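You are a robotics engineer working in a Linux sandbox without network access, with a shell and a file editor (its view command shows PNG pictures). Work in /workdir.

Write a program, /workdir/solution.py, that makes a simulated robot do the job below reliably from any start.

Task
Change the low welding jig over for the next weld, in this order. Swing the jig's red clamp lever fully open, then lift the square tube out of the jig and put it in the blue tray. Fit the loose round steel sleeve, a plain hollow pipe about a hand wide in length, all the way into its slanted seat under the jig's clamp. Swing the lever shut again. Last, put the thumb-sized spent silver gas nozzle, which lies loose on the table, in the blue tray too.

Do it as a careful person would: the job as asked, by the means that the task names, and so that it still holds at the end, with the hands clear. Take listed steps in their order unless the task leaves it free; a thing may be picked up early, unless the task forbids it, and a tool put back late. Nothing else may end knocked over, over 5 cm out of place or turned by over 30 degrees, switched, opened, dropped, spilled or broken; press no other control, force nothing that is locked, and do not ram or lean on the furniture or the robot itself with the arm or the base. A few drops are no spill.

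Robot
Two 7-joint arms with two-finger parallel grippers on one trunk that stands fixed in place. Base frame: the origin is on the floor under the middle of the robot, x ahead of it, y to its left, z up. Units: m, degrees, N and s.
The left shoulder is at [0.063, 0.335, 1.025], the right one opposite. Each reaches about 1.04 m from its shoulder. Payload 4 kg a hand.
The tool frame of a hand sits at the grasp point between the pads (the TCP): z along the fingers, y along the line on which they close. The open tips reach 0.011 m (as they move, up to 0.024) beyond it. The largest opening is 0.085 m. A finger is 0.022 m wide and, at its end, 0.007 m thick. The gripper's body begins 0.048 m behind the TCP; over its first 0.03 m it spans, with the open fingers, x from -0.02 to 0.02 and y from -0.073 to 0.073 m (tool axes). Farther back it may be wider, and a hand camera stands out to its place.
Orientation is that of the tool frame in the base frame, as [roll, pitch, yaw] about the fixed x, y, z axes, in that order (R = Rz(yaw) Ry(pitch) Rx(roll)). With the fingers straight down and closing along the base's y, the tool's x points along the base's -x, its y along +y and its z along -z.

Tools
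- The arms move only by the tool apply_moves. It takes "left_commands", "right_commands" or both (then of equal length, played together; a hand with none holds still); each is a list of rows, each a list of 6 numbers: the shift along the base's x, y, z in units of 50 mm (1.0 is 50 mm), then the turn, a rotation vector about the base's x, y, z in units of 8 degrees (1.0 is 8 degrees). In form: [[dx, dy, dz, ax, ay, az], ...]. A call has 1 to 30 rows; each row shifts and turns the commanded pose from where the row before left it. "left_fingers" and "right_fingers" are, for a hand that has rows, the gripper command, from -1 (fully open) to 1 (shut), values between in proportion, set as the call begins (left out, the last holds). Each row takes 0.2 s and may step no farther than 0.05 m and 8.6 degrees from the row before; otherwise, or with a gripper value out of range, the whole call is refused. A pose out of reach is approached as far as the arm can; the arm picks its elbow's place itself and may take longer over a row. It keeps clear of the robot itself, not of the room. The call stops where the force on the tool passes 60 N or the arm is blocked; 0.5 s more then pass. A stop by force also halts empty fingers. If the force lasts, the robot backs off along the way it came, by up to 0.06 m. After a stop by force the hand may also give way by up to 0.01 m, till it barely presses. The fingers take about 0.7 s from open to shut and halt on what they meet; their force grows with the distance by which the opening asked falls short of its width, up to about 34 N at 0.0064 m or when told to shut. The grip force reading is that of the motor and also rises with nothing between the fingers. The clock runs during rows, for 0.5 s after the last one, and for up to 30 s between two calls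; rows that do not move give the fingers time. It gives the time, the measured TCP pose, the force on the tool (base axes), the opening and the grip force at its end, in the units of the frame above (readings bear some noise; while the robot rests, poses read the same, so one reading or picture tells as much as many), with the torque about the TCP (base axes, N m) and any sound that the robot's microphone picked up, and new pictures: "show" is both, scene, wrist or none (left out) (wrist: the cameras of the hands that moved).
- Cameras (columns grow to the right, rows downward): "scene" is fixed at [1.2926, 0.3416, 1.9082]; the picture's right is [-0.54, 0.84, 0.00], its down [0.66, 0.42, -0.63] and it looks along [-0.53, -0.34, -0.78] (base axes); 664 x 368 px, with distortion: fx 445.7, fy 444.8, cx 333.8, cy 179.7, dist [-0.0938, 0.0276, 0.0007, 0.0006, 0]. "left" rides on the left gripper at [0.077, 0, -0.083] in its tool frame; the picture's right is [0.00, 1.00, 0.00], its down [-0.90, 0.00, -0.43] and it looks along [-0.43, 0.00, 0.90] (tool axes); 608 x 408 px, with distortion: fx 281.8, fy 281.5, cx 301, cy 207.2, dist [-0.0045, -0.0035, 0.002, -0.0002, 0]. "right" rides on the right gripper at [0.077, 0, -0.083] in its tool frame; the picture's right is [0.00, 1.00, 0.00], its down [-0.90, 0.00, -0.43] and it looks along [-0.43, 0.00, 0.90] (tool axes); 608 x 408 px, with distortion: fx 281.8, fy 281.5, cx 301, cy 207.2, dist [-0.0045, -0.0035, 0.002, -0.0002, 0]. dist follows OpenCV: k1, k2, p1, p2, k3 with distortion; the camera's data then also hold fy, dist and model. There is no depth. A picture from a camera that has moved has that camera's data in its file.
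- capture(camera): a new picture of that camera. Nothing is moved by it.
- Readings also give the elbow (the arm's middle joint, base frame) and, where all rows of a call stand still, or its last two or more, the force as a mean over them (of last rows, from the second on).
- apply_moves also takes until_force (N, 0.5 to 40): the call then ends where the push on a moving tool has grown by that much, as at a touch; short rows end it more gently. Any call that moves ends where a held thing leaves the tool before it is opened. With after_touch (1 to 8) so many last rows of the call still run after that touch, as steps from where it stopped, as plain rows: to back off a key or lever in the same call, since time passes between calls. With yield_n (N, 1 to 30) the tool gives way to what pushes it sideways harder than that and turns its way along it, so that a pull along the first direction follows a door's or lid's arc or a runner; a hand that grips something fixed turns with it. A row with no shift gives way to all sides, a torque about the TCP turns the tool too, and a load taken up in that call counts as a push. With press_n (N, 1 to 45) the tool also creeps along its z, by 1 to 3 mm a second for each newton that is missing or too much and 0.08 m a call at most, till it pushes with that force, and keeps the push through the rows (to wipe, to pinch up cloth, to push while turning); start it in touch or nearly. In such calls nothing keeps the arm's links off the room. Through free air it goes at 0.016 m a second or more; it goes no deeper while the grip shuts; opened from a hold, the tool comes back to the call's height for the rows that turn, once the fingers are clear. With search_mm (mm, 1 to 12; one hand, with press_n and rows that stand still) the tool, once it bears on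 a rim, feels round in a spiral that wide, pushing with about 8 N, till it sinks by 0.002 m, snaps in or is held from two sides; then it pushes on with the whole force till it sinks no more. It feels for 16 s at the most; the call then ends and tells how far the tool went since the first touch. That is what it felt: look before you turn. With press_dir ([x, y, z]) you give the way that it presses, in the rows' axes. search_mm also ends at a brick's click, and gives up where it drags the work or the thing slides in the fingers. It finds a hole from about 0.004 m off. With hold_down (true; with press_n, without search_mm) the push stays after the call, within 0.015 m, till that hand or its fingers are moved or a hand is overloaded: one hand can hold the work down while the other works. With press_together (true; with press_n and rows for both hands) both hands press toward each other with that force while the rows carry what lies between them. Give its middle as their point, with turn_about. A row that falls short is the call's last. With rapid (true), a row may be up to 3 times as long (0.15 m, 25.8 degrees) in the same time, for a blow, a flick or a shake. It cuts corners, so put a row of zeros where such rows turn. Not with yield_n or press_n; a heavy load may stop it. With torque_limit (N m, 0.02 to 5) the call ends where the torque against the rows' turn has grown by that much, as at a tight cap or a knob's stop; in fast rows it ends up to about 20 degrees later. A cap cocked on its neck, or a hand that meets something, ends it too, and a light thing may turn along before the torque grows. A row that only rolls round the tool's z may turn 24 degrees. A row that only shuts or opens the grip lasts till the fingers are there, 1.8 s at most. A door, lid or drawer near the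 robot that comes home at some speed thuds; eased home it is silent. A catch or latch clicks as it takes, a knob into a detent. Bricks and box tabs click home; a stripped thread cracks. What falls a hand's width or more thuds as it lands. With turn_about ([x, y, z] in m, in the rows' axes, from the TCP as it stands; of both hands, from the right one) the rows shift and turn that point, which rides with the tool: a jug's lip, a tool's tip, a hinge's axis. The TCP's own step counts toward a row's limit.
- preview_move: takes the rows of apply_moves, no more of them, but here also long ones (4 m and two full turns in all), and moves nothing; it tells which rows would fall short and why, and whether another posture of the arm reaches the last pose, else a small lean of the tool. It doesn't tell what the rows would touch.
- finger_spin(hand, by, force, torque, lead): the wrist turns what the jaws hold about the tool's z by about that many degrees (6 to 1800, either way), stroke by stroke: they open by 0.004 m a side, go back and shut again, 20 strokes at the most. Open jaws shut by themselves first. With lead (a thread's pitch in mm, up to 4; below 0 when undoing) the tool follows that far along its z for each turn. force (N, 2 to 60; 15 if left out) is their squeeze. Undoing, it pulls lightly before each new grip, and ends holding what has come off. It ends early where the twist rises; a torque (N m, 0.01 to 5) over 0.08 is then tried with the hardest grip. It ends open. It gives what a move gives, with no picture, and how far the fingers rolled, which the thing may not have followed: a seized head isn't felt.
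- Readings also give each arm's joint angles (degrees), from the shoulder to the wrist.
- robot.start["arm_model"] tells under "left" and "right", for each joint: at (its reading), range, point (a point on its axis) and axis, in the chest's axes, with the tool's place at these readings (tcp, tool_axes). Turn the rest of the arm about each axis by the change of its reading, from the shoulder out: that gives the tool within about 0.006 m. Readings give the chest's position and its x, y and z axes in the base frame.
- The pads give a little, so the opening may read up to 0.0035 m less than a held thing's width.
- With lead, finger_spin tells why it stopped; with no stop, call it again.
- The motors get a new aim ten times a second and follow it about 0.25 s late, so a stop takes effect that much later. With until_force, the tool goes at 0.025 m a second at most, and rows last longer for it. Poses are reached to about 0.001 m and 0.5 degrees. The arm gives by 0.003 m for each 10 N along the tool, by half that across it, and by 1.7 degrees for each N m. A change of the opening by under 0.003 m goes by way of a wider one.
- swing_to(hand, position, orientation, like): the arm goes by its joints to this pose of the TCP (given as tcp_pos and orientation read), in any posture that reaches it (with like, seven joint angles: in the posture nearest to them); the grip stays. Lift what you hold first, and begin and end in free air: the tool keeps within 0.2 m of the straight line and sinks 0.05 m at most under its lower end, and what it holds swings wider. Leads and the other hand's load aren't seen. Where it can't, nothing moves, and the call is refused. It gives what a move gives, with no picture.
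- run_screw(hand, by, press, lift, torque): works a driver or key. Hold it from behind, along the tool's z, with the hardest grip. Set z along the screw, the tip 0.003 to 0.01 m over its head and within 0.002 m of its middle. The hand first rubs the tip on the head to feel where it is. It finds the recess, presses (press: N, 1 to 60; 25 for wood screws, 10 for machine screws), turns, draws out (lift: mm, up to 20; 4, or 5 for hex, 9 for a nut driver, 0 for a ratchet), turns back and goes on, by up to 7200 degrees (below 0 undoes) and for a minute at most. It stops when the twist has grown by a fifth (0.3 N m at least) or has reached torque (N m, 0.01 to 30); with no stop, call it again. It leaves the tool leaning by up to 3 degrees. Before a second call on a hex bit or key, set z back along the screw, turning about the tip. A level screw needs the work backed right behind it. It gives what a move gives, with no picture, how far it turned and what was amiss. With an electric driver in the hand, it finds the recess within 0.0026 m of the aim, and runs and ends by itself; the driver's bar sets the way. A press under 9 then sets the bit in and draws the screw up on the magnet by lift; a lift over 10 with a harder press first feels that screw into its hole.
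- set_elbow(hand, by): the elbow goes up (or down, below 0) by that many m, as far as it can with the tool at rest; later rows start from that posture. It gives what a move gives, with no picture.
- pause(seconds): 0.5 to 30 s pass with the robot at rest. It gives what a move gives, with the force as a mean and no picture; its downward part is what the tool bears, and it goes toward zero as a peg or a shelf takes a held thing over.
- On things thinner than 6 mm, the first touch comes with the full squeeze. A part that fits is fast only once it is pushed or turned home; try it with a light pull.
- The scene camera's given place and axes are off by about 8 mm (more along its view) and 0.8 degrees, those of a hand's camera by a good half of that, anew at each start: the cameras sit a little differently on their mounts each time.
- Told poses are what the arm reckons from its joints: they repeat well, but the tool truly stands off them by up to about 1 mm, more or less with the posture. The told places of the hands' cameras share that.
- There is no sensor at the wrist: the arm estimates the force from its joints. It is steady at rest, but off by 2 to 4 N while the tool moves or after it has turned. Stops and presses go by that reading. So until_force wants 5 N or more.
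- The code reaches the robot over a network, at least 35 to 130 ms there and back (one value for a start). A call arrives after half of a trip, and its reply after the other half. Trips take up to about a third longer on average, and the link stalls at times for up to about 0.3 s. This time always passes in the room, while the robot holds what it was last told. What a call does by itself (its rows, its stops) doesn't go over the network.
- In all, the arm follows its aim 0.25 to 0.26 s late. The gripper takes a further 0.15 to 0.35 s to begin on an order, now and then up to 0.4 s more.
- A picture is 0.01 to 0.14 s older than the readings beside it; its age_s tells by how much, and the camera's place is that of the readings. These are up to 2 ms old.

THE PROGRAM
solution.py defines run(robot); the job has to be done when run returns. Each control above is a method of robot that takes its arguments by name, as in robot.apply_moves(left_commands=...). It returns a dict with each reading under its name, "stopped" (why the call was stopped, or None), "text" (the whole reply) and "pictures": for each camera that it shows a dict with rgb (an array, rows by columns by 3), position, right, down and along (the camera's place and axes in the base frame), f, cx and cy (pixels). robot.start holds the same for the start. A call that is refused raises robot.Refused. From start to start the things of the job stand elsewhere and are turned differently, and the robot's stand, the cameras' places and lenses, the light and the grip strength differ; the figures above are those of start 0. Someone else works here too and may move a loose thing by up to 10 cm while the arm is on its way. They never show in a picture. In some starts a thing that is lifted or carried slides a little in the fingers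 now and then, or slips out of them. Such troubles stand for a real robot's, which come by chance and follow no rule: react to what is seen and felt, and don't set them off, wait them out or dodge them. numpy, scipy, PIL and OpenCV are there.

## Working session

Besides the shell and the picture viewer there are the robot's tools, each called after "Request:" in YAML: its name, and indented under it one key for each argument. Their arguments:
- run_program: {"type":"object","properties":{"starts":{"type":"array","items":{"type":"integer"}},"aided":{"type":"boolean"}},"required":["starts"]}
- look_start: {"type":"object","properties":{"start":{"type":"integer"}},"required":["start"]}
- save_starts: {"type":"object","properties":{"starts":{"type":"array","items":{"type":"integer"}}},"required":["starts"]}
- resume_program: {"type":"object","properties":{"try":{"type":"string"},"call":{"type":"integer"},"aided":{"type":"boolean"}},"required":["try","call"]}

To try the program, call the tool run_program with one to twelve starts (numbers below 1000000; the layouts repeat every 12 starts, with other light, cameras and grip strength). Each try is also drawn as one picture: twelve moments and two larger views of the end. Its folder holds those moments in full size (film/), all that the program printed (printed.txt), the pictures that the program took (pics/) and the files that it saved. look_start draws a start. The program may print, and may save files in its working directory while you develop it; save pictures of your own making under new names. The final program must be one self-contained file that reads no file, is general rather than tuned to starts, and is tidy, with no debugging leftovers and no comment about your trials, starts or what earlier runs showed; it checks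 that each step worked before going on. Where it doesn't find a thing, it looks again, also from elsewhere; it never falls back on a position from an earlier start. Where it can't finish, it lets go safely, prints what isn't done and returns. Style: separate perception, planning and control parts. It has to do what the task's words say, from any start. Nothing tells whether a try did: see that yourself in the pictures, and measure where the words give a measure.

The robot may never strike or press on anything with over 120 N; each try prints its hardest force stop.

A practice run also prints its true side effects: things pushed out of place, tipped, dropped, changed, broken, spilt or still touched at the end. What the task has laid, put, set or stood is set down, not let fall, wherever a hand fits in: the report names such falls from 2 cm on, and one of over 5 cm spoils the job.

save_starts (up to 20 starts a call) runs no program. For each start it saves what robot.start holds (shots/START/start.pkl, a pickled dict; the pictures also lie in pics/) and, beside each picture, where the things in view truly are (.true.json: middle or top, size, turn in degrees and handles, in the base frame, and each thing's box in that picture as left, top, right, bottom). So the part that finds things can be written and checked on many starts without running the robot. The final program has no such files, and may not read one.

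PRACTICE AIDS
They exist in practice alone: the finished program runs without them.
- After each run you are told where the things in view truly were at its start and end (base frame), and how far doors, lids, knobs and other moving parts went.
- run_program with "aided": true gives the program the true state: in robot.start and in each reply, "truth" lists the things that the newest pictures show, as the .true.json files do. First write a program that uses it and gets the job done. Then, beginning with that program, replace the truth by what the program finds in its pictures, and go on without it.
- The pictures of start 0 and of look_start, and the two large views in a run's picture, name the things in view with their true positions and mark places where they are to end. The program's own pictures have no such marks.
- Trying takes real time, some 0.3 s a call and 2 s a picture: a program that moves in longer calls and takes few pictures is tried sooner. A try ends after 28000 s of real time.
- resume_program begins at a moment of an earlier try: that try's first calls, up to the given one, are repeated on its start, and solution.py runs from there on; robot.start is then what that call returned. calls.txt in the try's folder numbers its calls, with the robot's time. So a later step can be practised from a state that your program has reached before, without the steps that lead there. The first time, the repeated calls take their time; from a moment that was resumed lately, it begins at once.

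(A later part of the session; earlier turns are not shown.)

```bash
cd /workdir && cat src/c_perception.py
```

```text
# ======================================================================================
# Perception: outlines of known shapes are sought in the pictures and fitted to their edges.
# ======================================================================================

def ring(radius, z, count=32):
    angles = np.linspace(0, 2 * np.pi, count, endpoint=False)
    return np.column_stack([radius * np.cos(angles), radius * np.sin(angles), np.full(count, z)])


def rounded_rectangle(half_x, half_y, radius, z):
    points = ring(radius, z, 16) @ turn(Z, 11.25)[:3, :3].T
    return points + np.sign(points) * [half_x - radius, half_y - radius, 0]


def along_loop(loop, spacing):
    """Evenly spaced points on a closed line, and the line's direction at each."""
    steps = np.roll(loop, -1, 0) - loop
    ends = np.cumsum(norm(steps))
    way = np.arange(spacing / 2, ends[-1], spacing)
    k = np.searchsorted(ends, way)
    directions = unit(steps[k])
    return loop[k] + steps[k] - (ends[k] - way)[:, None] * directions, directions


class Body:
    """The outline of a convex body that has these corners."""

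    def __init__(self, corners, spacing):
        self.corners, self.spacing = np.concatenate(corners), spacing

    def outline(self, eye):
        """Points on the edges that an eye at this place sees, and the edges' directions."""
        seen = (self.corners - eye) @ frame(eye, -eye, np.array([0.53, 0.71, 0.13]))[:3, :3]
        flat = seen[:, :2] / np.maximum(seen[:, 2:], 0.005)
        loop = cv2.convexHull(np.float32(flat * 1000), returnPoints=False)[:, 0]
        return along_loop(self.corners[loop], self.spacing)


class SleeveOutline:
    """The sleeve's outline: the rims of the end that faces the eye, what shows behind them, or both."""

    def __init__(self, spacing, rims=True, rest=True):
        self.spacing, self.rims, self.rest = spacing, rims, rest
        self.outer, self.inner = (along_loop(ring(r, 0), spacing) for r in (SLEEVE_RADIUS, SLEEVE_BORE))

    def outline(self, eye):
        near = np.copysign(SLEEVE_LENGTH / 2, eye[2])
        facing = (abs(eye[2]) - SLEEVE_LENGTH / 2) / norm(eye)
        (outer, outer_way), (inner, inner_way) = self.outer, self.inner
        in_front = outer @ eye > SLEEVE_RADIUS ** 2

        def off_axis(points):
            """How far from the axis the lines of sight to the points pass the near end."""
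            return norm((points + (eye - points) * (near - points[:, 2:]) / (eye[2] - points[:, 2:]))[:, :2])

        parts = []
        if self.rims:
            shown = in_front | (facing > 0.15)
            parts.append((outer[shown] + near * Z, outer_way[shown]))
            if facing > 0.15:
                parts.append((inner + near * Z, inner_way))
        if self.rest:
            aside = np.degrees(np.arccos(min(1, SLEEVE_RADIUS / max(norm(eye[:2]), 1e-6))))
            count = int(SLEEVE_LENGTH * norm(eye[:2]) / norm(eye) / self.spacing) + 1
            sides = np.array([SLEEVE_RADIUS * heading(bearing(eye) + side) + z * Z
                              for side in (-aside, aside) for z in np.linspace(-0.9, 0.9, count) * near])
            points = np.r_[sides, outer[in_front] - near * Z]
            ways = np.r_[np.tile(Z, (len(sides), 1)), outer_way[in_front]]
            shown = off_axis(points) > SLEEVE_RADIUS + 0.0012 if facing > 0.15 else slice(None)
            parts.append((points[shown], ways[shown]))
            if facing > 0.15:
                shown = off_axis(inner - near * Z) < SLEEVE_BORE - 0.0012
                parts.append((inner[shown] - near * Z, inner_way[shown]))
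        return [np.concatenate(part) for part in zip(*parts)]


class TubeOutline:
    """The edges of the tube's faces that are turned to the eye. The coped end is left out."""

    def __init__(self):
        half, end = TUBE_SIDE / 2 - 0.0005, TUBE_LENGTH / 2
        long = [(x, y, z) for x, y in product((-half, half), repeat=2) for z in np.arange(-0.108, end, 0.008)]
        across = np.linspace(-0.7, 0.7, 5) * half
        short = [(x, y, end) for y in (-half, half) for x in across]
        self.points = np.array(long + short + [(y, x, z) for x, y, z in short])
        self.directions = np.repeat([Z, X, Y], [len(long), len(short), len(short)], 0)
        self.faces = np.sign(self.points) * (np.abs(self.points) >= [half, half, end])

    def outline(self, eye):
        shown = (self.faces * unit(eye - self.points) > 0.1).any(1)
        return self.points[shown], self.directions[shown]


class Lines:
    """Straight edges, given by their ends, that convex bodies may hide."""

    def __init__(self, ends, spacing, covers=()):
        self.faces = [ConvexHull(corners).equations for corners in covers]
        points, directions = [], []
        for a, b in ends:
            count = int(norm(b - a) / spacing)
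            points.append(a + (np.arange(count)[:, None] + 0.5) / max(count, 1) * (b - a))
            directions.append(np.tile(unit(b - a), (count, 1)))
        self.points, self.directions = np.concatenate(points), np.concatenate(directions)

    def outline(self, eye):
        seen = np.ones(len(self.points), bool)
        for faces in self.faces:
            out = self.points @ faces[:, :3].T + faces[:, 3] + 0.0002
            rate = (eye - self.points) @ faces[:, :3].T
            crossing = -out / np.where(np.abs(rate) < 1e-12, 1e-12, rate)
            seen &= np.where(rate < 0, crossing, 0).max(1).clip(0) >= np.where(rate >= 0, crossing, 1).min(1)
        return self.points[seen], self.directions[seen]


def prism_edges(solids):
    for solid in solids:
        one, other = np.split(solid, 2)
        yield from zip(np.r_[one, other, one], np.r_[np.roll(one, 1, 0), np.roll(other, 1, 0), other])


TRAY_OUTLINE = Body([rounded_rectangle(*TRAY_SIZE[:2] / 2, 0.012, z) for z in (0, TRAY_SIZE[2])], 0.012)
OUTLINES = {TUBE: TubeOutline(), SLEEVE: SleeveOutline(0.005)}
JIG_OUTLINE = Lines(prism_edges(JIG_SOLIDS), 0.008, JIG_SOLIDS)
LOADED_JIG_OUTLINE = Lines(prism_edges(JIG_SOLIDS), 0.008, JIG_SOLIDS + [TUBE.corners(TUBE_IN_JIG)])
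PADS_OUTLINE = Lines(np.r_[OPEN_PAD_EDGES, OPEN_PAD_EDGES * [1, -1, 1]], 0.0012)


def finger_hulls(opening):
    """Corners (tool frame) of convex bodies round the parts of the gripper that its camera sees."""
    y, tip = opening / 2, finger_reach(opening)
    pad = list(product((-0.012, 0.012), (y, y + 0.01), (tip, tip - 0.04)))
    links = list(product((-0.018, 0.018), (y + 0.001, y + 0.034), (tip - 0.036,)))
    links += list(product((-0.018, 0.02), (0.02, 0.085), (-0.052,)))
    return [np.array(part) * [1, side, 1] for part in (pad, links) for side in (-1, 1)]


DIRECTIONS = 12       # of edges that are told apart
EDGE_FLOOR = 0.007    # change of brightness a pixel that is no more than grain


class View:
    """A picture without its lens distortion. mounts holds what is known of each camera's misplacement."""

    def __init__(self, picture, camera, mounts, opening=None):
        self.camera, self.mounts = camera, mounts
        self.told = frame(picture["position"], picture["along"], np.array(picture["right"]))
        self.focal = np.array([picture["f"], picture.get("fy", picture["f"])])
        self.centre = np.array([picture["cx"], picture["cy"]])
        lens = np.array([[self.focal[0], 0, self.centre[0]], [0, self.focal[1], self.centre[1]], [0, 0, 1]])
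        rgb = cv2.undistort(np.asarray(picture["rgb"], np.uint8), lens, np.array(picture.get("dist", [0] * 5), float))
        self.rgb = np.float32(rgb) / 255
        self.image = np.sqrt(self.rgb + 0.01)
        self.usable = self.inside = np.pad(np.ones(np.subtract(rgb.shape[:2], 12), bool), 6)
        if opening is not None:
            for hull in finger_hulls(opening):
                in_camera = apply(inverse(CAMERA @ self.mount), hull)
                self.usable = self.usable & ~self._covered(in_camera, 4)

    @property
    def mount(self):
        return self.mounts.get(self.camera, np.eye(4))

    @property
    def at(self):
        return self.told @ self.mount

    def pixels(self, points):
        """Where points given in the camera's frame show."""
        return points[..., :2] / np.maximum(points[..., 2:], 0.003) * self.focal + self.centre

    def project(self, points):
        return self.pixels(apply(inverse(self.at), points))

    def rays(self, pixels):
        return unit(np.column_stack([(pixels - self.centre) / self.focal, np.ones(len(pixels))])) @ self.at[:3, :3].T

    def index(self, pixels):
        """Rows and columns of the pixels; those outside the picture fall on its unusable border."""
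        height, width = self.usable.shape
        return np.clip(pixels[..., 1] + 0.5, 0, height - 1).astype(int), np.clip(pixels[..., 0] + 0.5, 0, width - 1).astype(int)

    def shows(self, points):
        return self.usable[self.index(self.project(points))]

    def _covered(self, points, margin):
        hull = cv2.convexHull(np.clip(self.pixels(points), -5000, 5000).astype(np.int32))
        mask = cv2.fillConvexPoly(np.zeros(self.usable.shape, np.uint8), hull, 1)
        return cv2.dilate(mask, np.ones((2 * margin + 1,) * 2, np.uint8)) > 0

    def without(self, corners):
        """This view, less what a convex body with these corners covers."""
        view = copy(self)
        view.usable = self.usable & ~self._covered(apply(inverse(self.at), corners), 3)
        return view

    def of_hand(self):
        """This view with the fingers in it, and with the tool's frame in place of the base's."""
        view = copy(self)
        view.told, view.usable = CAMERA, self.inside
        return view

    def tinted(self, colour):
        """This view with no edges but those round a colour."""
        view = copy(self)
        view.__dict__.pop("edges", None)
        view.image = np.dstack([0.3 * colour(self.rgb)] * 3).astype(np.float32)
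        return view

    @cached_property
    def edges(self):
        """For each direction, how clearly an edge runs that way near each pixel (0 to 1)."""
        smooth = cv2.GaussianBlur(self.image, (0, 0), 0.7)
        gx, gy = (cv2.Sobel(smooth, -1, *order, scale=1 / 8) for order in ((1, 0), (0, 1)))
        xx, xy, yy = (cv2.GaussianBlur((a * b).mean(2), (0, 0), 1.0) for a, b in ((gx, gx), (gx, gy), (gy, gy)))
        around = cv2.GaussianBlur(xx + yy, (0, 0), 3.0)
        maps = []
        for angle in np.arange(DIRECTIONS) * np.pi / DIRECTIONS:
            along = xx * np.cos(angle) ** 2 + 2 * xy * np.cos(angle) * np.sin(angle) + yy * np.sin(angle) ** 2
            clear = np.maximum(xx + yy - 5 * along, 0)
            maps.append(np.minimum(clear / (0.6 * (xx + yy) + 0.6 * around + EDGE_FLOOR ** 2), 1).astype(np.float32))
        return np.array(maps)

    def trace(self, model, seen_at):
        """The model's outline at a pose in the camera's frame: points, pixels, directions in the picture."""
        points, directions = model.outline(inverse(seen_at)[:3, 3])
        pixels = self.pixels(apply(seen_at, points))
        return points, pixels, unit(self.pixels(apply(seen_at, points + 0.001 * directions)) - pixels)

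    def match(self, model, seen_at, reach):
        """Points of the outline, the edges found within reach (pixels) of them, and the outline's normals."""
        points, pixels, tangents = self.trace(model, seen_at)
        usable = self.usable[self.index(pixels)]
        points, pixels, tangents = points[usable], pixels[usable], tangents[usable]
        normals = tangents @ [[0, 1], [-1, 0]]
        if not len(points):
            return points, pixels, normals
        across, along = np.arange(-reach - 3, reach + 3.1, 0.5), np.arange(-3, 3.1)
        grid = pixels[:, None, None] + across[:, None, None] * normals[:, None, None] + along[:, None] * tangents[:, None, None]
        values = cv2.remap(self.image, np.float32(grid).reshape(len(points), -1, 2), None, cv2.INTER_LINEAR,
                           borderMode=cv2.BORDER_REPLICATE).reshape(*grid.shape[:3], 3).mean(2)
        slope = (ndimage.gaussian_filter1d(values, 1.0, axis=1, order=1) ** 2).sum(2)
        slope = np.sqrt(ndimage.gaussian_filter1d(slope, 2.0, axis=1))
        peak = (slope * np.exp(-0.5 * (across / reach) ** 2))[:, 6:-6].argmax(1) + 6
        before, top, after = (slope[np.arange(len(points)), peak + k] for k in (-1, 0, 1))
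        offset = across[peak] + 0.5 * np.clip(0.5 * (before - after) / (before - 2 * top + after - 1e-9), -0.5, 0.5)
        found = (top >= before) & (top >= after) & (top > 0.008)
        return points[found], (pixels + offset[:, None] * normals)[found], normals[found]


def support(views, model, at, shifts=np.zeros((1, 3))):
    """How well the pictures bear out the model at this pose, for each shift of it (0 to 1)."""
    total, seen, whole = np.zeros(len(shifts)), np.zeros(len(shifts)), 1
    for view in views:
        seen_at = inverse(view.at) @ at
        points, _, tangents = view.trace(model, seen_at)
        way = np.round(np.arctan2(tangents[:, 1], tangents[:, 0]) * DIRECTIONS / np.pi).astype(int) % DIRECTIONS
        rows, columns = view.index(view.pixels(apply(seen_at, points) + (shifts @ view.at[:3, :3])[:, None]))
        usable = view.usable[rows, columns]
        total += (view.edges[way, rows, columns] * usable).sum(1)
        seen += usable.sum(1)
        whole = max(whole, len(points))
    return total / np.maximum(seen + 0.2 * whole, 0.8 * whole)


def cube_grid(across, up, step):
    """Shifts that go this far to all sides and this far up and down."""
    flat, high = (np.arange(-round(half / step), round(half / step) + 1) * step for half in (across, up))
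    return np.array(list(product(flat, flat, high)))


def best_first(found):
    return sorted(found, key=lambda item: -item[0])


def search(views, model, anchors, shifts, count, apart=0.015):
    """The best-supported poses among the anchors, each moved by each shift; no two at one place."""
    found = []
    for anchor in anchors:
        scores = support(views, model, anchor, shifts)
        found.append((scores.max(), moved(anchor, shifts[scores.argmax()])))
    best = []
    for _, at in best_first(found):
        if len(best) < count and all(distance(at, other) > apart for other in best):
            best.append(at)
    return best


def fit(sights, spread, reaches):
    """The parameters that lay outlines on the pictures' edges.

    Each sight is a view, a model and a function of the parameters and the view that gives the model's
    pose in the camera's frame. spread is how far from zero each parameter may well be.
    """
    x = np.zeros(len(spread))
    for reach in reaches:
        matches = [view.match(model, seen_at(x * spread, view), reach) for view, model, seen_at in sights]

        def misfit(x, matches=matches, soft=0.3 * reach):
            off = np.concatenate([((view.pixels(apply(seen_at(x * spread, view), points)) - edges) * normals).sum(1)
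                                  for (view, _, seen_at), (points, edges, normals) in zip(sights, matches)])
            return np.r_[0.7 * x, np.sign(off) * soft * np.sqrt(np.log1p((off / soft) ** 2))]

        x = least_squares(misfit, x, max_nfev=8).x
    return x * spread


def refine(views, model, at, spread, reaches=(4, 3, 2, 2)):
    """The pose fitted to the pictures; spread is that of its shift and its turn, in the base's axes."""
    def seen_at(p, view):
        return inverse(view.at) @ stepped(at, p[:3], p[3:])

    change = fit([(view, model, seen_at) for view in views], np.array(spread), reaches)
    return stepped(at, change[:3], change[3:])


def ramp(value, low, high):
    return np.clip((value - low) / (high - low), 0, 1)


def redness(rgb):
    r, g, b = np.moveaxis(rgb, -1, 0)
    return ramp((r - g) / (r + 0.06), 0.35, 0.5) * ramp((g - b) / (r + 0.06), 0.22, 0.12)


def blueness(rgb):
    r, _, b = np.moveaxis(rgb, -1, 0)
    return ramp((b - r) / (b + 0.06), 0.2, 0.42)


def patches(view, colour, least):
    """The pixels (column, row) of each patch of a colour, the largest first."""
    labels, count = ndimage.label((colour(view.rgb) > 0.5) & view.usable)
    sizes = np.bincount(labels.ravel(), minlength=count + 1)[1:]
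    return [np.argwhere(labels == k + 1)[:, ::-1].astype(float) for k in np.argsort(-sizes)[:10] if sizes[k] >= least]


def on_plane(view, pixels, point, normal):
    rays, eye = view.rays(pixels), view.at[:3, 3]
    return eye + rays * ((point - eye) @ normal / (rays @ normal))[:, None]


# ---- the jig

def handle_places(views):
    """Places at which two views show a red patch of the size of the lever's handle."""
    sightings = [(view, view.rays(patch.mean(0)[None])[0], len(patch) / view.focal.prod())
                 for view in views for patch in patches(view, redness, 12)]
    area = 2 * HANDLE_RADIUS * (HANDLE_SPAN[1] - HANDLE_SPAN[0])
    places = []
    for pair in combinations(sightings, 2):
        eyes, rays = np.array([s[0].at[:3, 3] for s in pair]), np.array([s[1] for s in pair])
        if not 8 < angle_between(*rays) < 165:
            continue
        ranges = np.linalg.lstsq(np.column_stack([rays[0], -rays[1]]), eyes[1] - eyes[0], rcond=None)[0]
        ends = eyes + ranges[:, None] * rays
        sizes = np.array([s[2] for s in pair]) * ranges ** 2 / area
        if ranges.min() > 0.1 and norm(ends[0] - ends[1]) < 0.04 and 0.2 < sizes.min() and sizes.max() < 2.5:
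            place = np.average(ends, 0, weights=1 / ranges ** 2)
            if norm(place[:2]) < 1.3 and all(norm(place - other) > 0.015 for other in places):
                places.append(place)
    return places


def find_jig(views):
    """The pose of the loaded jig, as far as distant pictures tell it; or None."""
    near = [view for view in views if view.camera != "scene"]
    shifts = cube_grid(0.02, 0.025, 0.005)
    best, best_score = None, 0.16
    for place in handle_places(views):
        seeing = [view for view in near if any(
            norm(patch.mean(0) - view.project(place)) < 20 for patch in patches(view, redness, 12))]
        foot = place - LEVER_PIVOT - np.mean(HANDLE_SPAN) * Z
        anchors = [pose(foot) @ turn(Z, yaw) for yaw in np.arange(-45, 46, 3)]
        for jig in search(seeing, LOADED_JIG_OUTLINE, anchors, shifts, 1):
            score = support(seeing, LOADED_JIG_OUTLINE, jig)[0]
            if score > best_score:
                best, best_score = jig, score
    return best


def rough_mount(view):
    """A hand camera's misplacement, as far as the open fingers in its picture tell it."""
    shifts = cube_grid(0.017, 0.022, 0.001)
    scores = support([view.of_hand()], PADS_OUTLINE, np.eye(4), -shifts @ CAMERA[:3, :3].T)
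    return view.mount @ pose(shifts[np.argmax(scores * np.exp(-norm(shifts / 0.04) ** 2))])


def survey_jig(views, jig):
    """The loaded jig's pose and the hand cameras' misplacements, fitted together to near pictures.

    The open fingers show in them too, which ties each camera to its tool.
    """
    cameras = sorted({view.camera for view in views})
    anchors = [jig @ turn(Z, yaw) for yaw in np.arange(-3, 4)]
    jig = search(views, LOADED_JIG_OUTLINE, anchors, cube_grid(0.015, 0.021, 0.003), 1)[0]

    def mount(p, view):
        return stepped(view.mount, *p.reshape(-1, 2, 3)[1 + cameras.index(view.camera)])

    def jig_seen(p, view):
        return inverse(view.told @ mount(p, view)) @ stepped(jig, p[:3], p[3:6])

    def pads_seen(p, view):
        return inverse(view.told @ mount(p, view))

    sights = [(view, LOADED_JIG_OUTLINE, jig_seen) for view in views]
    sights += [(view.of_hand(), PADS_OUTLINE, pads_seen) for view in views]
    spread = np.r_[0.01, 0.01, 0.01, 0, 0, 0.03, ([0.003] * 3 + [0.01] * 3) * len(cameras)]
    p = fit(sights, spread, (6, 6, 5, 4, 3, 3, 2, 2, 1.5))
    return stepped(jig, p[:3], p[3:6]), {view.camera: mount(p, view) for view in views}


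def lever_angle(view, jig):
    """How far the lever stands open, in degrees; None if the picture doesn't show its handle."""
    for patch in patches(view, redness, 40):
        points = apply(inverse(lever_pose(jig, 0)), on_plane(view, patch, jig[:3, 3], jig[:3, 0]))
        middle = points.mean(0)
        if abs(norm(middle) - np.mean(HANDLE_SPAN)) < 0.015 and middle[2] > 0:
            return np.degrees(np.arctan2(-middle[1], middle[2]))
    return None


# ---- the tray

def find_tray(views, table):
    """The pose of the blue tray on a table of this height, or None."""
    places = [on_plane(view, patch, (table + 0.015) * Z, Z).mean(0) for view in views
              for patch in patches(view, blueness, 800)[:2]]
    views = [view.tinted(blueness) for view in views]
    anchors = [pose(np.r_[place[:2], table]) @ turn(Z, yaw) for place in places if norm(place[:2]) < 1.2
               for yaw in range(0, 180, 3)]
    for tray in search(views, TRAY_OUTLINE, anchors, cube_grid(0.08, 0, 0.004), 3):
        tray = refine(views, TRAY_OUTLINE, tray, (0.01, 0.01, 0, 0, 0, 0.05), (8, 5, 3))
        if support(views, TRAY_OUTLINE, tray)[0] > 0.35:
            return tray
    return None


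# ---- loose things

LIKELY = {TUBE: 0.3, SLEEVE: 0.33, NOZZLE: 0.25}    # support from which a closer look is worth while
SURE = {TUBE: 0.4, SLEEVE: 0.45, NOZZLE: 0.42}      # support from which near pictures are believed
SEARCH_STEPS = {TUBE: 0.004, SLEEVE: 0.0025}


def is_upright(at):
    return abs(at[2, 2]) > 0.95


def follow(views, shape, at, level=True):
    """The support and the fitted pose of the tube or the sleeve that is about here."""
    if level:
        spread = (0.004, 0.004, 0.0005, 0, 0, 0 if is_upright(at) else 0.1)
    else:
        spread = (0.004, 0.004, 0.004, 0.05, 0.05, 0.05)
    at = refine(views, OUTLINES[shape], at, spread, (3, 2, 2))
    slides = np.arange(-0.03, 0.03, 0.001) if shape is TUBE else np.zeros(1)
    shifts = slides[:, None] * at[:3, 2]
    scores = support(views, OUTLINES[shape], at, shifts)
    return scores.max(), moved(at, shifts[scores.argmax()])


def find_resting(views, shape, upright, middle, half):
    """Likely poses, with their support, of the tube or the sleeve on a level surface round a point.

    The tube's square end is taken to point to the left rather than to the right, as it does in the jig.
    """
    step = SEARCH_STEPS[shape]
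    yaws = np.arange(0, 180, 180 / round(shape.length / step))
    ways = [pose(shape.length / 2 * Z)] if upright else [frame(shape.width / 2 * Z, heading(a), Z) for a in yaws]
    cells = [middle + shift for shift in cube_grid(half, 0, 0.06)]
    anchors = [moved(at, cell) for cell in cells if any(view.shows(cell) for view in views) for at in ways]
    return [follow(views, shape, at) for at in search(views, OUTLINES[shape], anchors, cube_grid(0.03, 0, step), 12)]


def find_aslant(views, shape, at, rises):
    """Support and pose of what the first view shows as if it were here, though it may lie higher and aslant."""
    sight = views[0].at[:3, 3] - at[:3, 3]
    across = X if is_upright(at) else np.cross(at[:3, 2], Z)
    anchors = [stepped(at, rise * sight / sight[2], np.radians(tilt) * unit(across))
               for rise in rises for tilt in range(-24, 25, 3)]
    at = search(views, OUTLINES[shape], anchors, cube_grid(0.015, 0, SEARCH_STEPS[shape]), 1)[0]
    return follow(views, shape, at, level=False)


def strip_contrast(plan, yaw):
    """For each place of a plan view (1 mm a pixel): how clearly a bright strip of the nozzle's size lies there."""
    size = int(np.hypot(*plan.shape))
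    warp = cv2.getRotationMatrix2D(tuple(np.subtract(plan.shape[::-1], 1) / 2), yaw, 1)
    warp[:, 2] += np.subtract(size, plan.shape[::-1]) / 2
    turned = cv2.warpAffine(plan, warp, (size, size), borderMode=cv2.BORDER_REPLICATE)
    core, flank, end = (cv2.blur(turned, box) for box in ((15, 9), (15, 5), (5, 11)))

    def at(image, along, across):
        return np.roll(image, (-across, -along), (0, 1))

    contrasts = [at(core, along, 0) - at(flank, along, across) for along in (-16, 0, 16) for across in (-11, 11)]
    contrasts += [np.abs(at(end, 21 * side, 0) - at(end, 32 * side, 0)) for side in (-1, 1) for _ in range(2)]
    score = 1 / np.mean(1 / (np.clip(contrasts, 0, 0.6) + 0.02), 0) - 0.02
    return cv2.warpAffine(score, warp, plan.shape[::-1], flags=cv2.INTER_LINEAR | cv2.WARP_INVERSE_MAP) / 0.6


def find_nozzle(views, middle, half):
    """Likely poses, with their support, of the silver nozzle on a level surface round a point."""
    x, y = np.meshgrid(*[np.arange(-half - 0.04, half + 0.04, 0.001)] * 2)
    points = middle + np.dstack([x, y, np.full(x.shape, 1.5 * NOZZLE_RADIUS)])
    yaws = np.arange(0, 180, 6)
    total, seen = np.zeros((len(yaws), *x.shape), np.float32), np.zeros(x.shape)
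    for view in views:
        pixels = view.project(points)
        plan = cv2.remap(np.log(view.rgb.min(2) + 0.03), np.float32(pixels), None, cv2.INTER_LINEAR)
        usable = ndimage.minimum_filter(view.usable[view.index(pixels)], 19)
        total += np.array([strip_contrast(plan, yaw) for yaw in yaws]) * usable
        seen += usable
    scores = np.pad((total.max(0) / (seen + 0.2))[40:-40, 40:-40], 40)
    peaks = np.argwhere((scores == ndimage.maximum_filter(scores, 31)) & (scores > 0))
    return [(scores[r, c], frame(points[r, c] - 0.5 * NOZZLE_RADIUS * Z, heading(yaws[total[:, r, c].argmax()]), Z))
            for r, c in peaks]


def shows_blue(view, points):
    return blueness(view.rgb[view.index(view.project(points))]).mean() > 0.4


def find_loose(views, shape, middle, half):
    """Likely poses, with their support and best first, of a thing on a level surface round a point."""
    if shape is NOZZLE:
        return best_first(find_nozzle(views, middle, half))
    ways = (True, False) if shape is SLEEVE else (False,)
    found = [item for upright in ways for item in find_resting(views, shape, upright, middle, half)]
    return best_first(item for item in found if not shows_blue(views[0], np.linspace(*shape.ends(item[1]), 9)))


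def pin_down(views, shape, at):
    """The pose of a thing that the first of two near views showed about here; None if they don't bear it out."""
    below = at[:3, 3] - (shape.length if is_upright(at) else shape.width) / 2 * Z
    found = find_loose(views, shape, below, 0.025)
    if found and found[0][0] > SURE[shape] + 0.08:
        return found[0][1]
    if shape is NOZZLE:
        sight = views[0].at[:3, 3] - below
        for rise in (0.014, 0.027):
            found += find_nozzle(views, below + rise * sight / sight[2], 0.025)
    else:
        found.append(find_aslant(views, shape, at, np.arange(0, 0.11, 0.005)))
    return next((at for score, at in best_first(found) if score > SURE[shape]), None)


def is_still_at(view, shape, at):
    """Whether a near picture shows the thing at this pose."""
    if shape is NOZZLE:
        return any(score > 0.2 and distance(seen, at) < 0.01 and abs(seen[:3, 2] @ at[:3, 2]) > 0.94
                   and norm(np.cross(seen[:3, 3] - at[:3, 3], at[:3, 2])) < 0.005
                   for score, seen in find_nozzle([view], at[:3, 3] - NOZZLE_RADIUS * Z, 0.03))
    shifts = cube_grid(0.015, 0.001, 0.001)
    scores = support([view], OUTLINES[shape], at, shifts)
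    here = scores[norm(shifts) < 0.0045].max()
    return here > LIKELY[shape] and (shape is TUBE or here > 0.88 * scores.max())


def sleeve_at_seat(views, jig):
    """The pose of the sleeve in or on its seat; None if it isn't there."""
    seated = jig @ SLEEVE_IN_JIG
    anchors = [backed(seated, -out) for out in np.arange(-0.004, 0.03, 0.002)]
    at = search(views, OUTLINES[SLEEVE], anchors, cube_grid(0.004, 0, 0.001), 1)[0]
    score, at = follow(views, SLEEVE, at, level=False)
    return at if score > LIKELY[SLEEVE] else None


def sleeve_in_hand(view, expected):
    """The pose, in the tool's frame, of the gripped sleeve, which may have slid or turned."""
    views, top = [view.of_hand()], SLEEVE_LENGTH / 2 * Z
    rims, rest, whole = SleeveOutline(0.002, rest=False), SleeveOutline(0.002, rims=False), SleeveOutline(0.002)
    shifts = cube_grid(0.025, 0.025, 0.0006)
    at = search(views, rims, [expected], shifts[np.abs(shifts[:, 1]) < 0.0013], 1)[0]
    at = refine(views, rims, at, (0.002, 0.001, 0.002, 0, 0, 0), (4, 3, 2))
    if support(views, rims, at)[0] < 0.35:
        return expected
    angles = np.arange(-20, 20.1, 0.4)
    tilted = [at @ pose(top) @ turn(at[1, :3], angle) @ pose(-top) for angle in angles]
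    trust = np.exp(-(angles / 25) ** 2) * (3 + np.exp(-(angles / 3) ** 2))
    at = tilted[np.argmax(trust * [support(views, rest, T)[0] for T in tilted])]
    return refine(views, whole, at, (0.001, 0.001, 0.001, 0.01, 0.01, 0.01), (2, 2))
```

```bash
cd /workdir && cat src/d_planning.py
```

```text
# ======================================================================================
# Planning
# ======================================================================================

class Arm:
    """Kinematics of one arm, for many postures (rows of seven angles in radians) at once."""

    def __init__(self, start, name):
        model = start["arm_model"][name]
        chest = pose(start["chest position"], np.transpose(start["chest axes"]))
        self.given = np.radians(model["at"])
        self.low, self.high = np.radians(model["range"]).T
        self.points = apply(chest, model["point"])
        self.axes = unit(np.array(model["axis"]) @ chest[:3, :3].T)
        tool_axes = np.array(model["tool_axes"])
        self.tool = chest @ frame(model["tcp"], tool_axes[2], tool_axes[0])
        self.shoulder = self.points[1]
        self.cross = np.cross(np.eye(3), self.axes[:, None])

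    def chain(self, q):
        """The joints' places and axes, and the tool's pose."""
        R, p = np.tile(np.eye(3), (len(q), 1, 1)), np.zeros((len(q), 3))
        points, axes = [], []
        for point, axis, K, angle in zip(self.points, self.axes, self.cross, (q - self.given).T):
            points.append(R @ point + p)
            axes.append(R @ axis)
            angle = angle[:, None, None]
            R = R @ (np.eye(3) + np.sin(angle) * K + (1 - np.cos(angle)) * (K @ K))
            p = points[-1] - R @ point
        T = np.tile(np.eye(4), (len(q), 1, 1))
        T[:, :3, :3], T[:, :3, 3] = R, p
        return np.stack(points, 1), np.stack(axes, 1), T @ self.tool

    def tool_at(self, q):
        return self.chain(q[None])[2][0]

    def solve(self, q, goals, rounds, damping=1e-5):
        """Bring the tool to the goals by the least joint motion; also tells which got there."""
        for _ in range(rounds):
            points, axes, T = self.chain(q)
            J = np.concatenate([np.cross(axes, T[:, None, :3, 3] - points), axes], 2)
            error = np.concatenate(difference(T, goals), 1)[..., None]
            step = (J @ np.linalg.solve(J.transpose(0, 2, 1) @ J + damping * np.eye(6), error))[..., 0]
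            q = q + step / np.maximum(1, np.abs(step).max(1, keepdims=True) / 0.5)
        shift, spin = difference(self.chain(q)[2], goals)
        return q, (norm(shift) < 0.001) & (norm(spin) < 0.005)

    def slack(self, q):
        """How far each joint is from the end of its range, in degrees."""
        return np.degrees(np.minimum(q - self.low, self.high - q))

    def may_reach(self, goals):
        wrist = norm(backed(goals, 0.31)[..., :3, 3] - self.shoulder)
        return (wrist > 0.25) & (wrist < 0.732)

    def postures(self, goals, now, tries):
        """Many postures that reach the goals: the goal's index for each, and the postures."""
        index = np.repeat(np.arange(len(goals)), tries)
        q = np.radians(np.random.default_rng(0).uniform(
            (-60, -10, -70, 40, -170, -90, -170), (60, 80, 70, 130, 170, 90, 170), (len(index), 7)))
        toward = backed(goals, 0.31)[index, :3, 3] - self.shoulder
        q[:, 0] += np.arctan2(toward[:, 1], toward[:, 0]) * self.axes[0, 2]
        q[::tries] = now
        q, _ = self.solve(q, goals[index], 14, damping=2e-3)
        q, reached = self.solve(q, goals[index], 4)
        q = (q + np.pi) % (2 * np.pi) - np.pi
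        keep = reached & (self.slack(q).min(1) > MIN_SLACK)
        return index[keep], q[keep]

    def link_balls(self, points):
        """Balls round the upper arm and the forearm."""
        shoulder, elbow, wrist = points[:, 1, None], points[:, 3, None], points[:, 5, None]
        upper, fore = np.linspace(0.3, 1, 6)[:, None], np.linspace(0.2, 1, 6)[:, None]
        centres = np.concatenate([shoulder + upper * (elbow - shoulder), elbow + fore * (wrist - elbow)], 1)
        return centres, np.array([0.05] * 5 + [0.068] + [0.05] * 5 + [0.056])

    def column(self):
        return rod(self.shoulder - 0.28 * Z, self.shoulder, 0.06)

    def blocks(self, q):
        """This arm as an obstacle to the other one."""
        points, _, T = (a[0] for a in self.chain(q[None]))
        return [self.column(), rod(points[1], points[3], 0.075), rod(points[3], points[5], 0.07),
                rod(points[5], T[:3, 3], 0.08), rod(*apply(T, [(0.07, 0, -0.09), (0.06, 0, -0.15)]), 0.06)]


MIN_SLACK = 6.0                                     # degrees that every joint keeps in hand
LEAST_GAPS = np.array([0.012, 0.005, 0.0005, 0.004])  # for links, hand, fingers and load
GOOD_GAPS = np.array([0.05, 0.025, 0.008, 0.025])


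def gap_to(blocks, centres, radii):
    """The least gap between the blocks and each set of balls."""
    flat = centres.reshape(-1, 3).astype(np.float32)
    low, high = flat.min(0) - 0.13, flat.max(0) + 0.13
    least = np.ones(len(flat), np.float32)
    for b in blocks:
        extent = np.abs(b.at[:3, :3]) @ b.half + b.radius
        if np.any(b.at[:3, 3] + extent < low) or np.any(b.at[:3, 3] - extent > high):
            continue
        out = np.abs((flat - np.float32(b.at[:3, 3])) @ np.float32(b.at[:3, :3])) - np.float32(b.half)
        np.maximum(out, 0, out=out)
        np.minimum(least, np.sqrt(np.einsum("ij,ij->i", out, out)) - b.radius, out=least)
    return (least.reshape(centres.shape[:-1]) - radii).min(-1)


def hand_gaps(T, blocks, opening):
    """Gaps of the hand's body and of the fingers at these tool poses."""
    return [gap_to(blocks, apply(T, balls[:, :3]), balls[:, 3]) for balls in (HAND_BALLS, finger_balls(opening))]


def gaps(arm, q, blocks, opening, load=None):
    """Gaps of links, hand, fingers and load. load is a Shape and its poses in the tool's frame."""
    points, _, T = arm.chain(q)
    links, radii = arm.link_balls(points)
    near_hand = blocks + [arm.column()]
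    hand, fingers = hand_gaps(T, near_hand, opening)
    folded = norm(apply(T, HAND_BALLS[::2, :3])[:, :, None] - links[:, None, :5]).min((1, 2)) - 0.11
    carried = np.ones(len(q))
    if load is not None:
        balls = load[0].balls()
        carried = gap_to(near_hand, apply(T @ load[1], balls[:, :3]), balls[:, 3])
    return np.stack([gap_to(blocks, links, radii), np.minimum(hand, folded), fingers, carried], 1)


def strain(arm, q, gap):
    """What speaks against postures with these gaps; infinite where they won't do at all."""
    slack = arm.slack(q)
    cost = (np.clip(1 - slack / 25, 0, 1) ** 2).sum(1) * 2 + (np.clip(1 - gap / GOOD_GAPS, 0, 1) ** 2).sum(1) * 1.5
    return np.where((slack.min(1) > MIN_SLACK) & (gap > LEAST_GAPS).all(1), cost, np.inf)


@dataclass
class Leg:
    """A straight move of the tool to a goal, with the things to keep clear of on the way."""
    goal: np.ndarray
    opening: float
    blocks: list
    load: tuple = None


@dataclass
class Option:
    """One way to do something: legs, of which the first only names where the tool begins."""
    legs: list
    cost: float = 0.0
    place: np.ndarray = None    # where the thing that is carried goes


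def rehearse(arm, q, options):
    """The cost of following each option's legs from its posture. All have like legs."""
    cost = np.array([o.cost for o in options], float)
    q = q.copy()
    at = np.array([o.legs[0].goal for o in options])
    for k, leg in enumerate(options[0].legs[1:], 1):
        goals = np.array([o.legs[k].goal for o in options])
        held = np.array([o.legs[k].load[1] for o in options]) if leg.load else None
        shift, spin = difference(at, goals)
        steps = int(max(norm(shift).max() / 0.02, norm(spin).max() / 0.07)) + 1
        worst = np.zeros(len(q))
        for s in np.arange(1, steps + 1) / steps:
            on = np.isfinite(cost + worst)
            if not on.any():
                return cost + worst
            new, reached = arm.solve(q[on], stepped(at[on], s * shift[on], s * spin[on]), 2)
            jump = np.abs(new - q[on]).max(1)
            gap = gaps(arm, new, leg.blocks, leg.opening, leg.load and (leg.load[0], held[on]))
            worst[on] = np.maximum(worst[on], np.where(reached & (jump < 0.3), strain(arm, new, gap), np.inf))
            cost[on] += 0.15 * jump + 4 * np.maximum(jump - 0.13, 0)
            q[on] = new
        cost += worst / np.sqrt(len(options[0].legs) - 1)
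        at = goals
    return cost


def rank(arm, now, options, tries=16, keep=500):
    """The options that the arm can follow, best first, as (cost, option, starting posture)."""
    options = [o for o in options if arm.may_reach(np.array([leg.goal for leg in o.legs])).all()]
    for k in range(len(options[0].legs) if options else 0):
        if options:
            leg = options[0].legs[k]
            hand, fingers = hand_gaps(np.array([o.legs[k].goal for o in options]), leg.blocks, leg.opening)
            options = [o for o, ok in zip(options, (hand > LEAST_GAPS[1]) & (fingers > LEAST_GAPS[2])) if ok]
    options = sorted(options, key=lambda o: o.cost)[:160]
    if not options:
        return []
    index, q = arm.postures(np.array([o.legs[0].goal for o in options]), now, max(tries, 160 // len(options)))
    if not len(q):
        return []
    first = options[0].legs[0]
    load = first.load and (first.load[0], np.array([options[i].legs[0].load[1] for i in index]))
    cost = strain(arm, q, gaps(arm, q, first.blocks, first.opening, load))
    cost += 0.2 * np.abs(q - now).max(1) + 0.15 * np.abs(q[:, 2]) + 0.1 * np.abs(q[:, 4]) + 2 * (q[:, 1] < -0.7)
    best = [k for k in np.argsort(cost + [options[i].cost for i in index])[:keep] if np.isfinite(cost[k])]
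    if not best:
        return []
    chosen, q = [options[i] for i in index[best]], q[best]
    cost = cost[best] + rehearse(arm, q, chosen)
    return [(cost[k], chosen[k], q[k]) for k in np.argsort(cost) if np.isfinite(cost[k])]


def joint_way(arm, start, goal, leg):
    """Postures to swing through from start to goal, clear of the leg's blocks; None if there are none."""
    def gap(q):
        return gaps(arm, q, leg.blocks, leg.opening, leg.load)

    wanted = np.minimum([0.03, 0.025, 0.025, 0.02], gap(np.array([start, goal])).min(0) - 0.003)

    def free(a, b):
        a, b = np.broadcast_arrays(np.atleast_2d(a), np.atleast_2d(b))
        ok = np.ones(len(a), bool)
        steps = int(np.abs(b - a)[:, :6].max() / 0.035 + np.abs(b - a)[:, 6].max() / 0.2) + 2
        shares = np.linspace(0, 1, steps + 1)
        for some in np.array_split(np.random.default_rng(0).permutation(shares), 1 if len(a) == 1 else 8):
            if ok.any() and len(some):
                q = a[ok, None] + some[:, None] * (b - a)[ok, None]
                ok[ok] = (gap(q.reshape(-1, 7)) > wanted).reshape(len(q), -1).all(1)
        return ok

    if free(start, goal)[0]:
        return [goal]
    rng = np.random.default_rng(0)
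    from_start, to_goal = np.empty((0, 7)), np.empty((0, 7))
    for spread in (0.2, 0.4, 0.7, 1.0):
        via = start + rng.uniform(0, 1, (150, 1)) * (goal - start) + rng.normal(0, spread, (150, 7))
        via = via[(arm.slack(via).min(1) > MIN_SLACK) & (gap(via) > wanted + 0.02).all(1)]
        if not len(via):
            continue
        ahead, behind = free(start, via), free(via, goal)
        if (ahead & behind).any():
            via = via[ahead & behind]
            return [via[np.argmin(norm(via - start) + norm(via - goal))], goal]
        from_start, to_goal = np.r_[from_start, via[ahead]], np.r_[to_goal, via[behind]]
    pairs = sorted(product(from_start, to_goal), key=lambda p: norm(np.diff([start, *p, goal], axis=0)).sum())[:300]
    if pairs:
        ok = free(*np.swapaxes(pairs, 0, 1))
        if ok.any():
            return [*pairs[np.argmax(ok)], goal]
    return None


# ---- tool poses for each kind of work

APPROACH = 0.11      # from how far the fingers come up to a thing
CARRY_HEIGHT = 0.07  # of a thing over its place in the tray
LEVER_OPENING, LEVER_GRIP, LEVER_OVERTRAVEL = 0.05, 0.019, 1.0
SEAT_OPENING = 0.052


def view_pose(target, azimuth, elevation, way, roll=0):
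    """The tool's pose from which its camera looks at the target, heading and dipping as given."""
    along = heading(azimuth) * np.cos(np.radians(elevation)) - Z * np.sin(np.radians(elevation))
    return frame(target - way * along, along, heading(azimuth - 90)) @ turn(Z, roll) @ inverse(CAMERA)


def view_options(target, azimuth, elevation, way, roll, blocks):
    """Ways to look at the target from about the side, height and distance wished for."""
    options = []
    for swing, dip, back in product((0, -15, 15, -35, 35, -60, 60), (0, -12, 12, -25, 25), (0, 0.06, 0.14)):
        T = view_pose(target, azimuth + swing, elevation + dip, way + back, roll)
        sight = target + np.linspace(0.35, 1, 20)[:, None] * ((T @ CAMERA)[:3, 3] - target)
        if gap_to(blocks, sight[None], 0.0)[0] > 0.02:
            options.append(Option([Leg(T, FULL_OPENING, blocks)], abs(swing) / 25 + abs(dip) / 20 + back * 10))
    return options


def lookout_options(side, aside, inward, blocks):
    """Ways to hold a hand high beside the trunk, clear of the work and looking at it."""
    options = []
    for x, y, z, swing, dip in product((0.28, 0.33), (-0.06, 0, 0.08), (0, -0.07), (-15, 0, 15), (0, 10, 20)):
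        T = view_pose(np.array([x, side * (aside + y), 1.32 + z]), -side * (inward + swing), 60 + dip, 0)
        options.append(Option([Leg(T, FULL_OPENING, blocks)], 5 * (abs(y) + abs(z)) + (abs(swing) + dip) / 20))
    return options


def grip_pose(along, lean, spin, depth=0.0):
    """A grip in a thing's frame, at a point on its axis.

    The fingers close across the axis. With no lean they point square at it, else they lean
    toward the thing's -z end; the camera is toward its +z end. spin turns the grip about the axis.
    """
    return pose(along * Z) @ turn(Z, spin) @ turn(Y, lean) @ frame(depth * X, X, Z)


def lever_options(jig, start, end, blocks):
    """Ways to take the handle from the front and swing it from one angle to the other."""
    angles = np.linspace(start, end + np.copysign(LEVER_OVERTRAVEL, end - LEVER_SWING / 2), 9)
    before, after = (blocks + lever_blocks(jig, a) for a in (start, end))
    options = []
    for lean, camera_below, side in product((0, -15, 15, 30), (0, 180), (0, 180)):
        grip = grip_pose(0.066, lean, side, -0.004) @ turn(Z, camera_below)
        arc = [lever_pose(jig, a) @ grip for a in angles]
        legs = [Leg(backed(arc[0], 0.08), LEVER_OPENING, before), Leg(arc[0], LEVER_OPENING, before)]
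        legs += [Leg(T, LEVER_GRIP, blocks) for T in arc[1:]]
        legs += [Leg(backed(arc[-1], 0.08), LEVER_OPENING, after)]
        options.append(Option(legs, abs(lean) / 30 + camera_below / 180))
    return options


def round_grips(shape, at, along, leans):
    """Grips (pose, cost) on a round thing that stands or lies at this pose; the finger tips stay off the table."""
    standing = abs(at[2, 2]) > 0.5
    balls = finger_balls(shape.width)
    for flip in (0, 180):
        end = at @ turn(X, flip)
        if standing and end[2, 2] < 0:
            continue
        from_above = np.degrees(np.arctan2(-end[2, 1], -end[2, 0]))
        spins = [(s, 0) for s in range(0, 360, 15)] if standing else [
            (from_above + s, abs(s) / 10) for s in (0, -10, 10, -20, 20, -30, 30)]
        for (spin, cost), (lean, lean_cost) in product(spins, leans.items()):
            grip = turn(X, flip) @ grip_pose(along, lean, spin)
            if not standing:
                lowest = (apply(at @ grip, balls[:, :3])[:, 2] - balls[:, 3]).min()
                too_low = at[2, 3] - shape.width / 2 + 0.002 - lowest
                grip = backed(grip, max(0.0, too_low) / max(-(at @ grip)[2, 2], 0.3))
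            yield grip, cost + lean_cost


def pick_legs(shape, at, grip, opening, lift, shift, blocks):
    """Come up to the thing, close on it, lift it and carry it a little way."""
    T, with_thing = at @ grip, blocks + [shape.block(at)]
    return [Leg(backed(T, APPROACH), opening, with_thing), Leg(T, opening, with_thing),
            Leg(moved(T, lift * Z), shape.width, blocks),
            Leg(moved(T, lift * Z + shift), shape.width, blocks, (shape, inverse(grip)))]


def tray_legs(shape, place, grip, blocks):
    """Carry the thing over its place in the tray, lower it and leave."""
    T = place @ grip
    return [Leg(moved(T, CARRY_HEIGHT * Z), shape.width, blocks, (shape, inverse(grip))),
            Leg(moved(T, 0.012 * Z), shape.width, blocks),
            Leg(moved(backed(T, 0.03), 0.07 * Z), shape.width + 0.02, blocks)]


def has_room(shape, place, blocks):
    balls = shape.balls()
    return gap_to(blocks, apply(moved(place, 0.02 * Z), balls[:, :3])[None], balls[:, 3])[0] > 0.006


def tube_options(jig, tray, at, blocks):
    """Ways to take the tube at its point of balance and lay it in the tray."""
    lift = max(0.045, tray[2, 3] + TUBE_SIDE / 2 + CARRY_HEIGHT - at[2, 3])
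    along = 0 if tray[:3, 0] @ at[:3, 2] > 0 else 180
    options = []
    for lean, spin, flip, aside, back in product((0, -20, 20), (0, 90, 180, 270), (0, 180), (-0.05, 0.05), (0, 0.1)):
        grip = pose(TUBE_BALANCE * Z) @ turn(X, flip) @ grip_pose(0, lean, spin, -0.007 - abs(lean) / 8000)
        place = tray @ frame((0, aside, TRAY_FLOOR + TUBE_SIDE / 2), heading(along), Z)
        place = min((place @ turn(Z, roll) for roll in (0, 90, 180, 270)), key=lambda P: (P @ grip)[2, 2])
        if has_room(TUBE, place, blocks):
            legs = pick_legs(TUBE, at, grip, 0.066, lift, -back * jig[:3, 0], blocks)
            options.append(Option(legs + tray_legs(TUBE, place, grip, blocks), abs(lean) / 20, place))
    return options


def nozzle_options(jig, tray, at, blocks):
    """Ways to take the nozzle and lay it in the tray."""
    places = [(pose(apply(tray, (along, aside, TRAY_FLOOR + NOZZLE_RADIUS))) @ turn(Z, swing) @ pose(axes=at[:3, :3]),
               abs(along) * 3 + abs(swing) / 150)
              for along, aside, swing in product((0, -0.07, 0.07), (-0.045, 0.045), (0, -45, 45))]
    places = [(place, cost) for place, cost in places if has_room(NOZZLE, place, blocks)]
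    grips = round_grips(NOZZLE, at, 0, {0: 0, -15: 0.1, -30: 0.4, 15: 0.3, 30: 0.7, -40: 1.0})
    return [Option(pick_legs(NOZZLE, at, grip, 0.045, 0.065, 0 * jig[:3, 0], blocks)
                   + tray_legs(NOZZLE, place, grip, blocks), cost + place_cost, place)
            for (grip, cost), (place, place_cost) in product(grips, places)]


def seating_pose(seat, held):
    """The tool's pose when the sleeve, held thus in the tool's frame, is in this seat."""
    return seat @ pose(SLEEVE_LENGTH / 2 * Z) @ inverse(frame(held[:3, 3], held[:3, 2], Z))


def sleeve_options(jig, at, blocks):
    """Ways to take the sleeve near one end, carry it round to the jig's front and set it in its seat."""
    options = []
    grips = round_grips(SLEEVE, at, 0.026, {30: 0, 45: 0.5, 15: 0.7, 0: 1.5})
    for (grip, cost), spin, back in product(grips, (0, -15, 15), (0, 0.07)):
        held = inverse(grip) if inverse(grip)[0, 2] > 0 else inverse(grip) @ turn(X, 180)
        seat = jig @ SEAT @ turn(Z, spin)
        T = seating_pose(seat, held)
        over, load = moved(T, 0.055 * seat[:3, 2]), (SLEEVE, held)
        shift = -back * unit((at @ grip)[:3, 2] * [1, 1, 0]) if is_upright(at) else back * Z
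        legs = pick_legs(SLEEVE, at, grip, 0.07, 0.05, shift, blocks) + [
            Leg(moved(over, -0.12 * jig[:3, 0]), SLEEVE.width, blocks, load), Leg(over, SLEEVE.width, blocks, load),
            Leg(T, SLEEVE.width, blocks), Leg(backed(T, 0.08), SEAT_OPENING, blocks)]
        options.append(Option(legs, cost + abs(spin) / 30 + back, seat))
    return options
```

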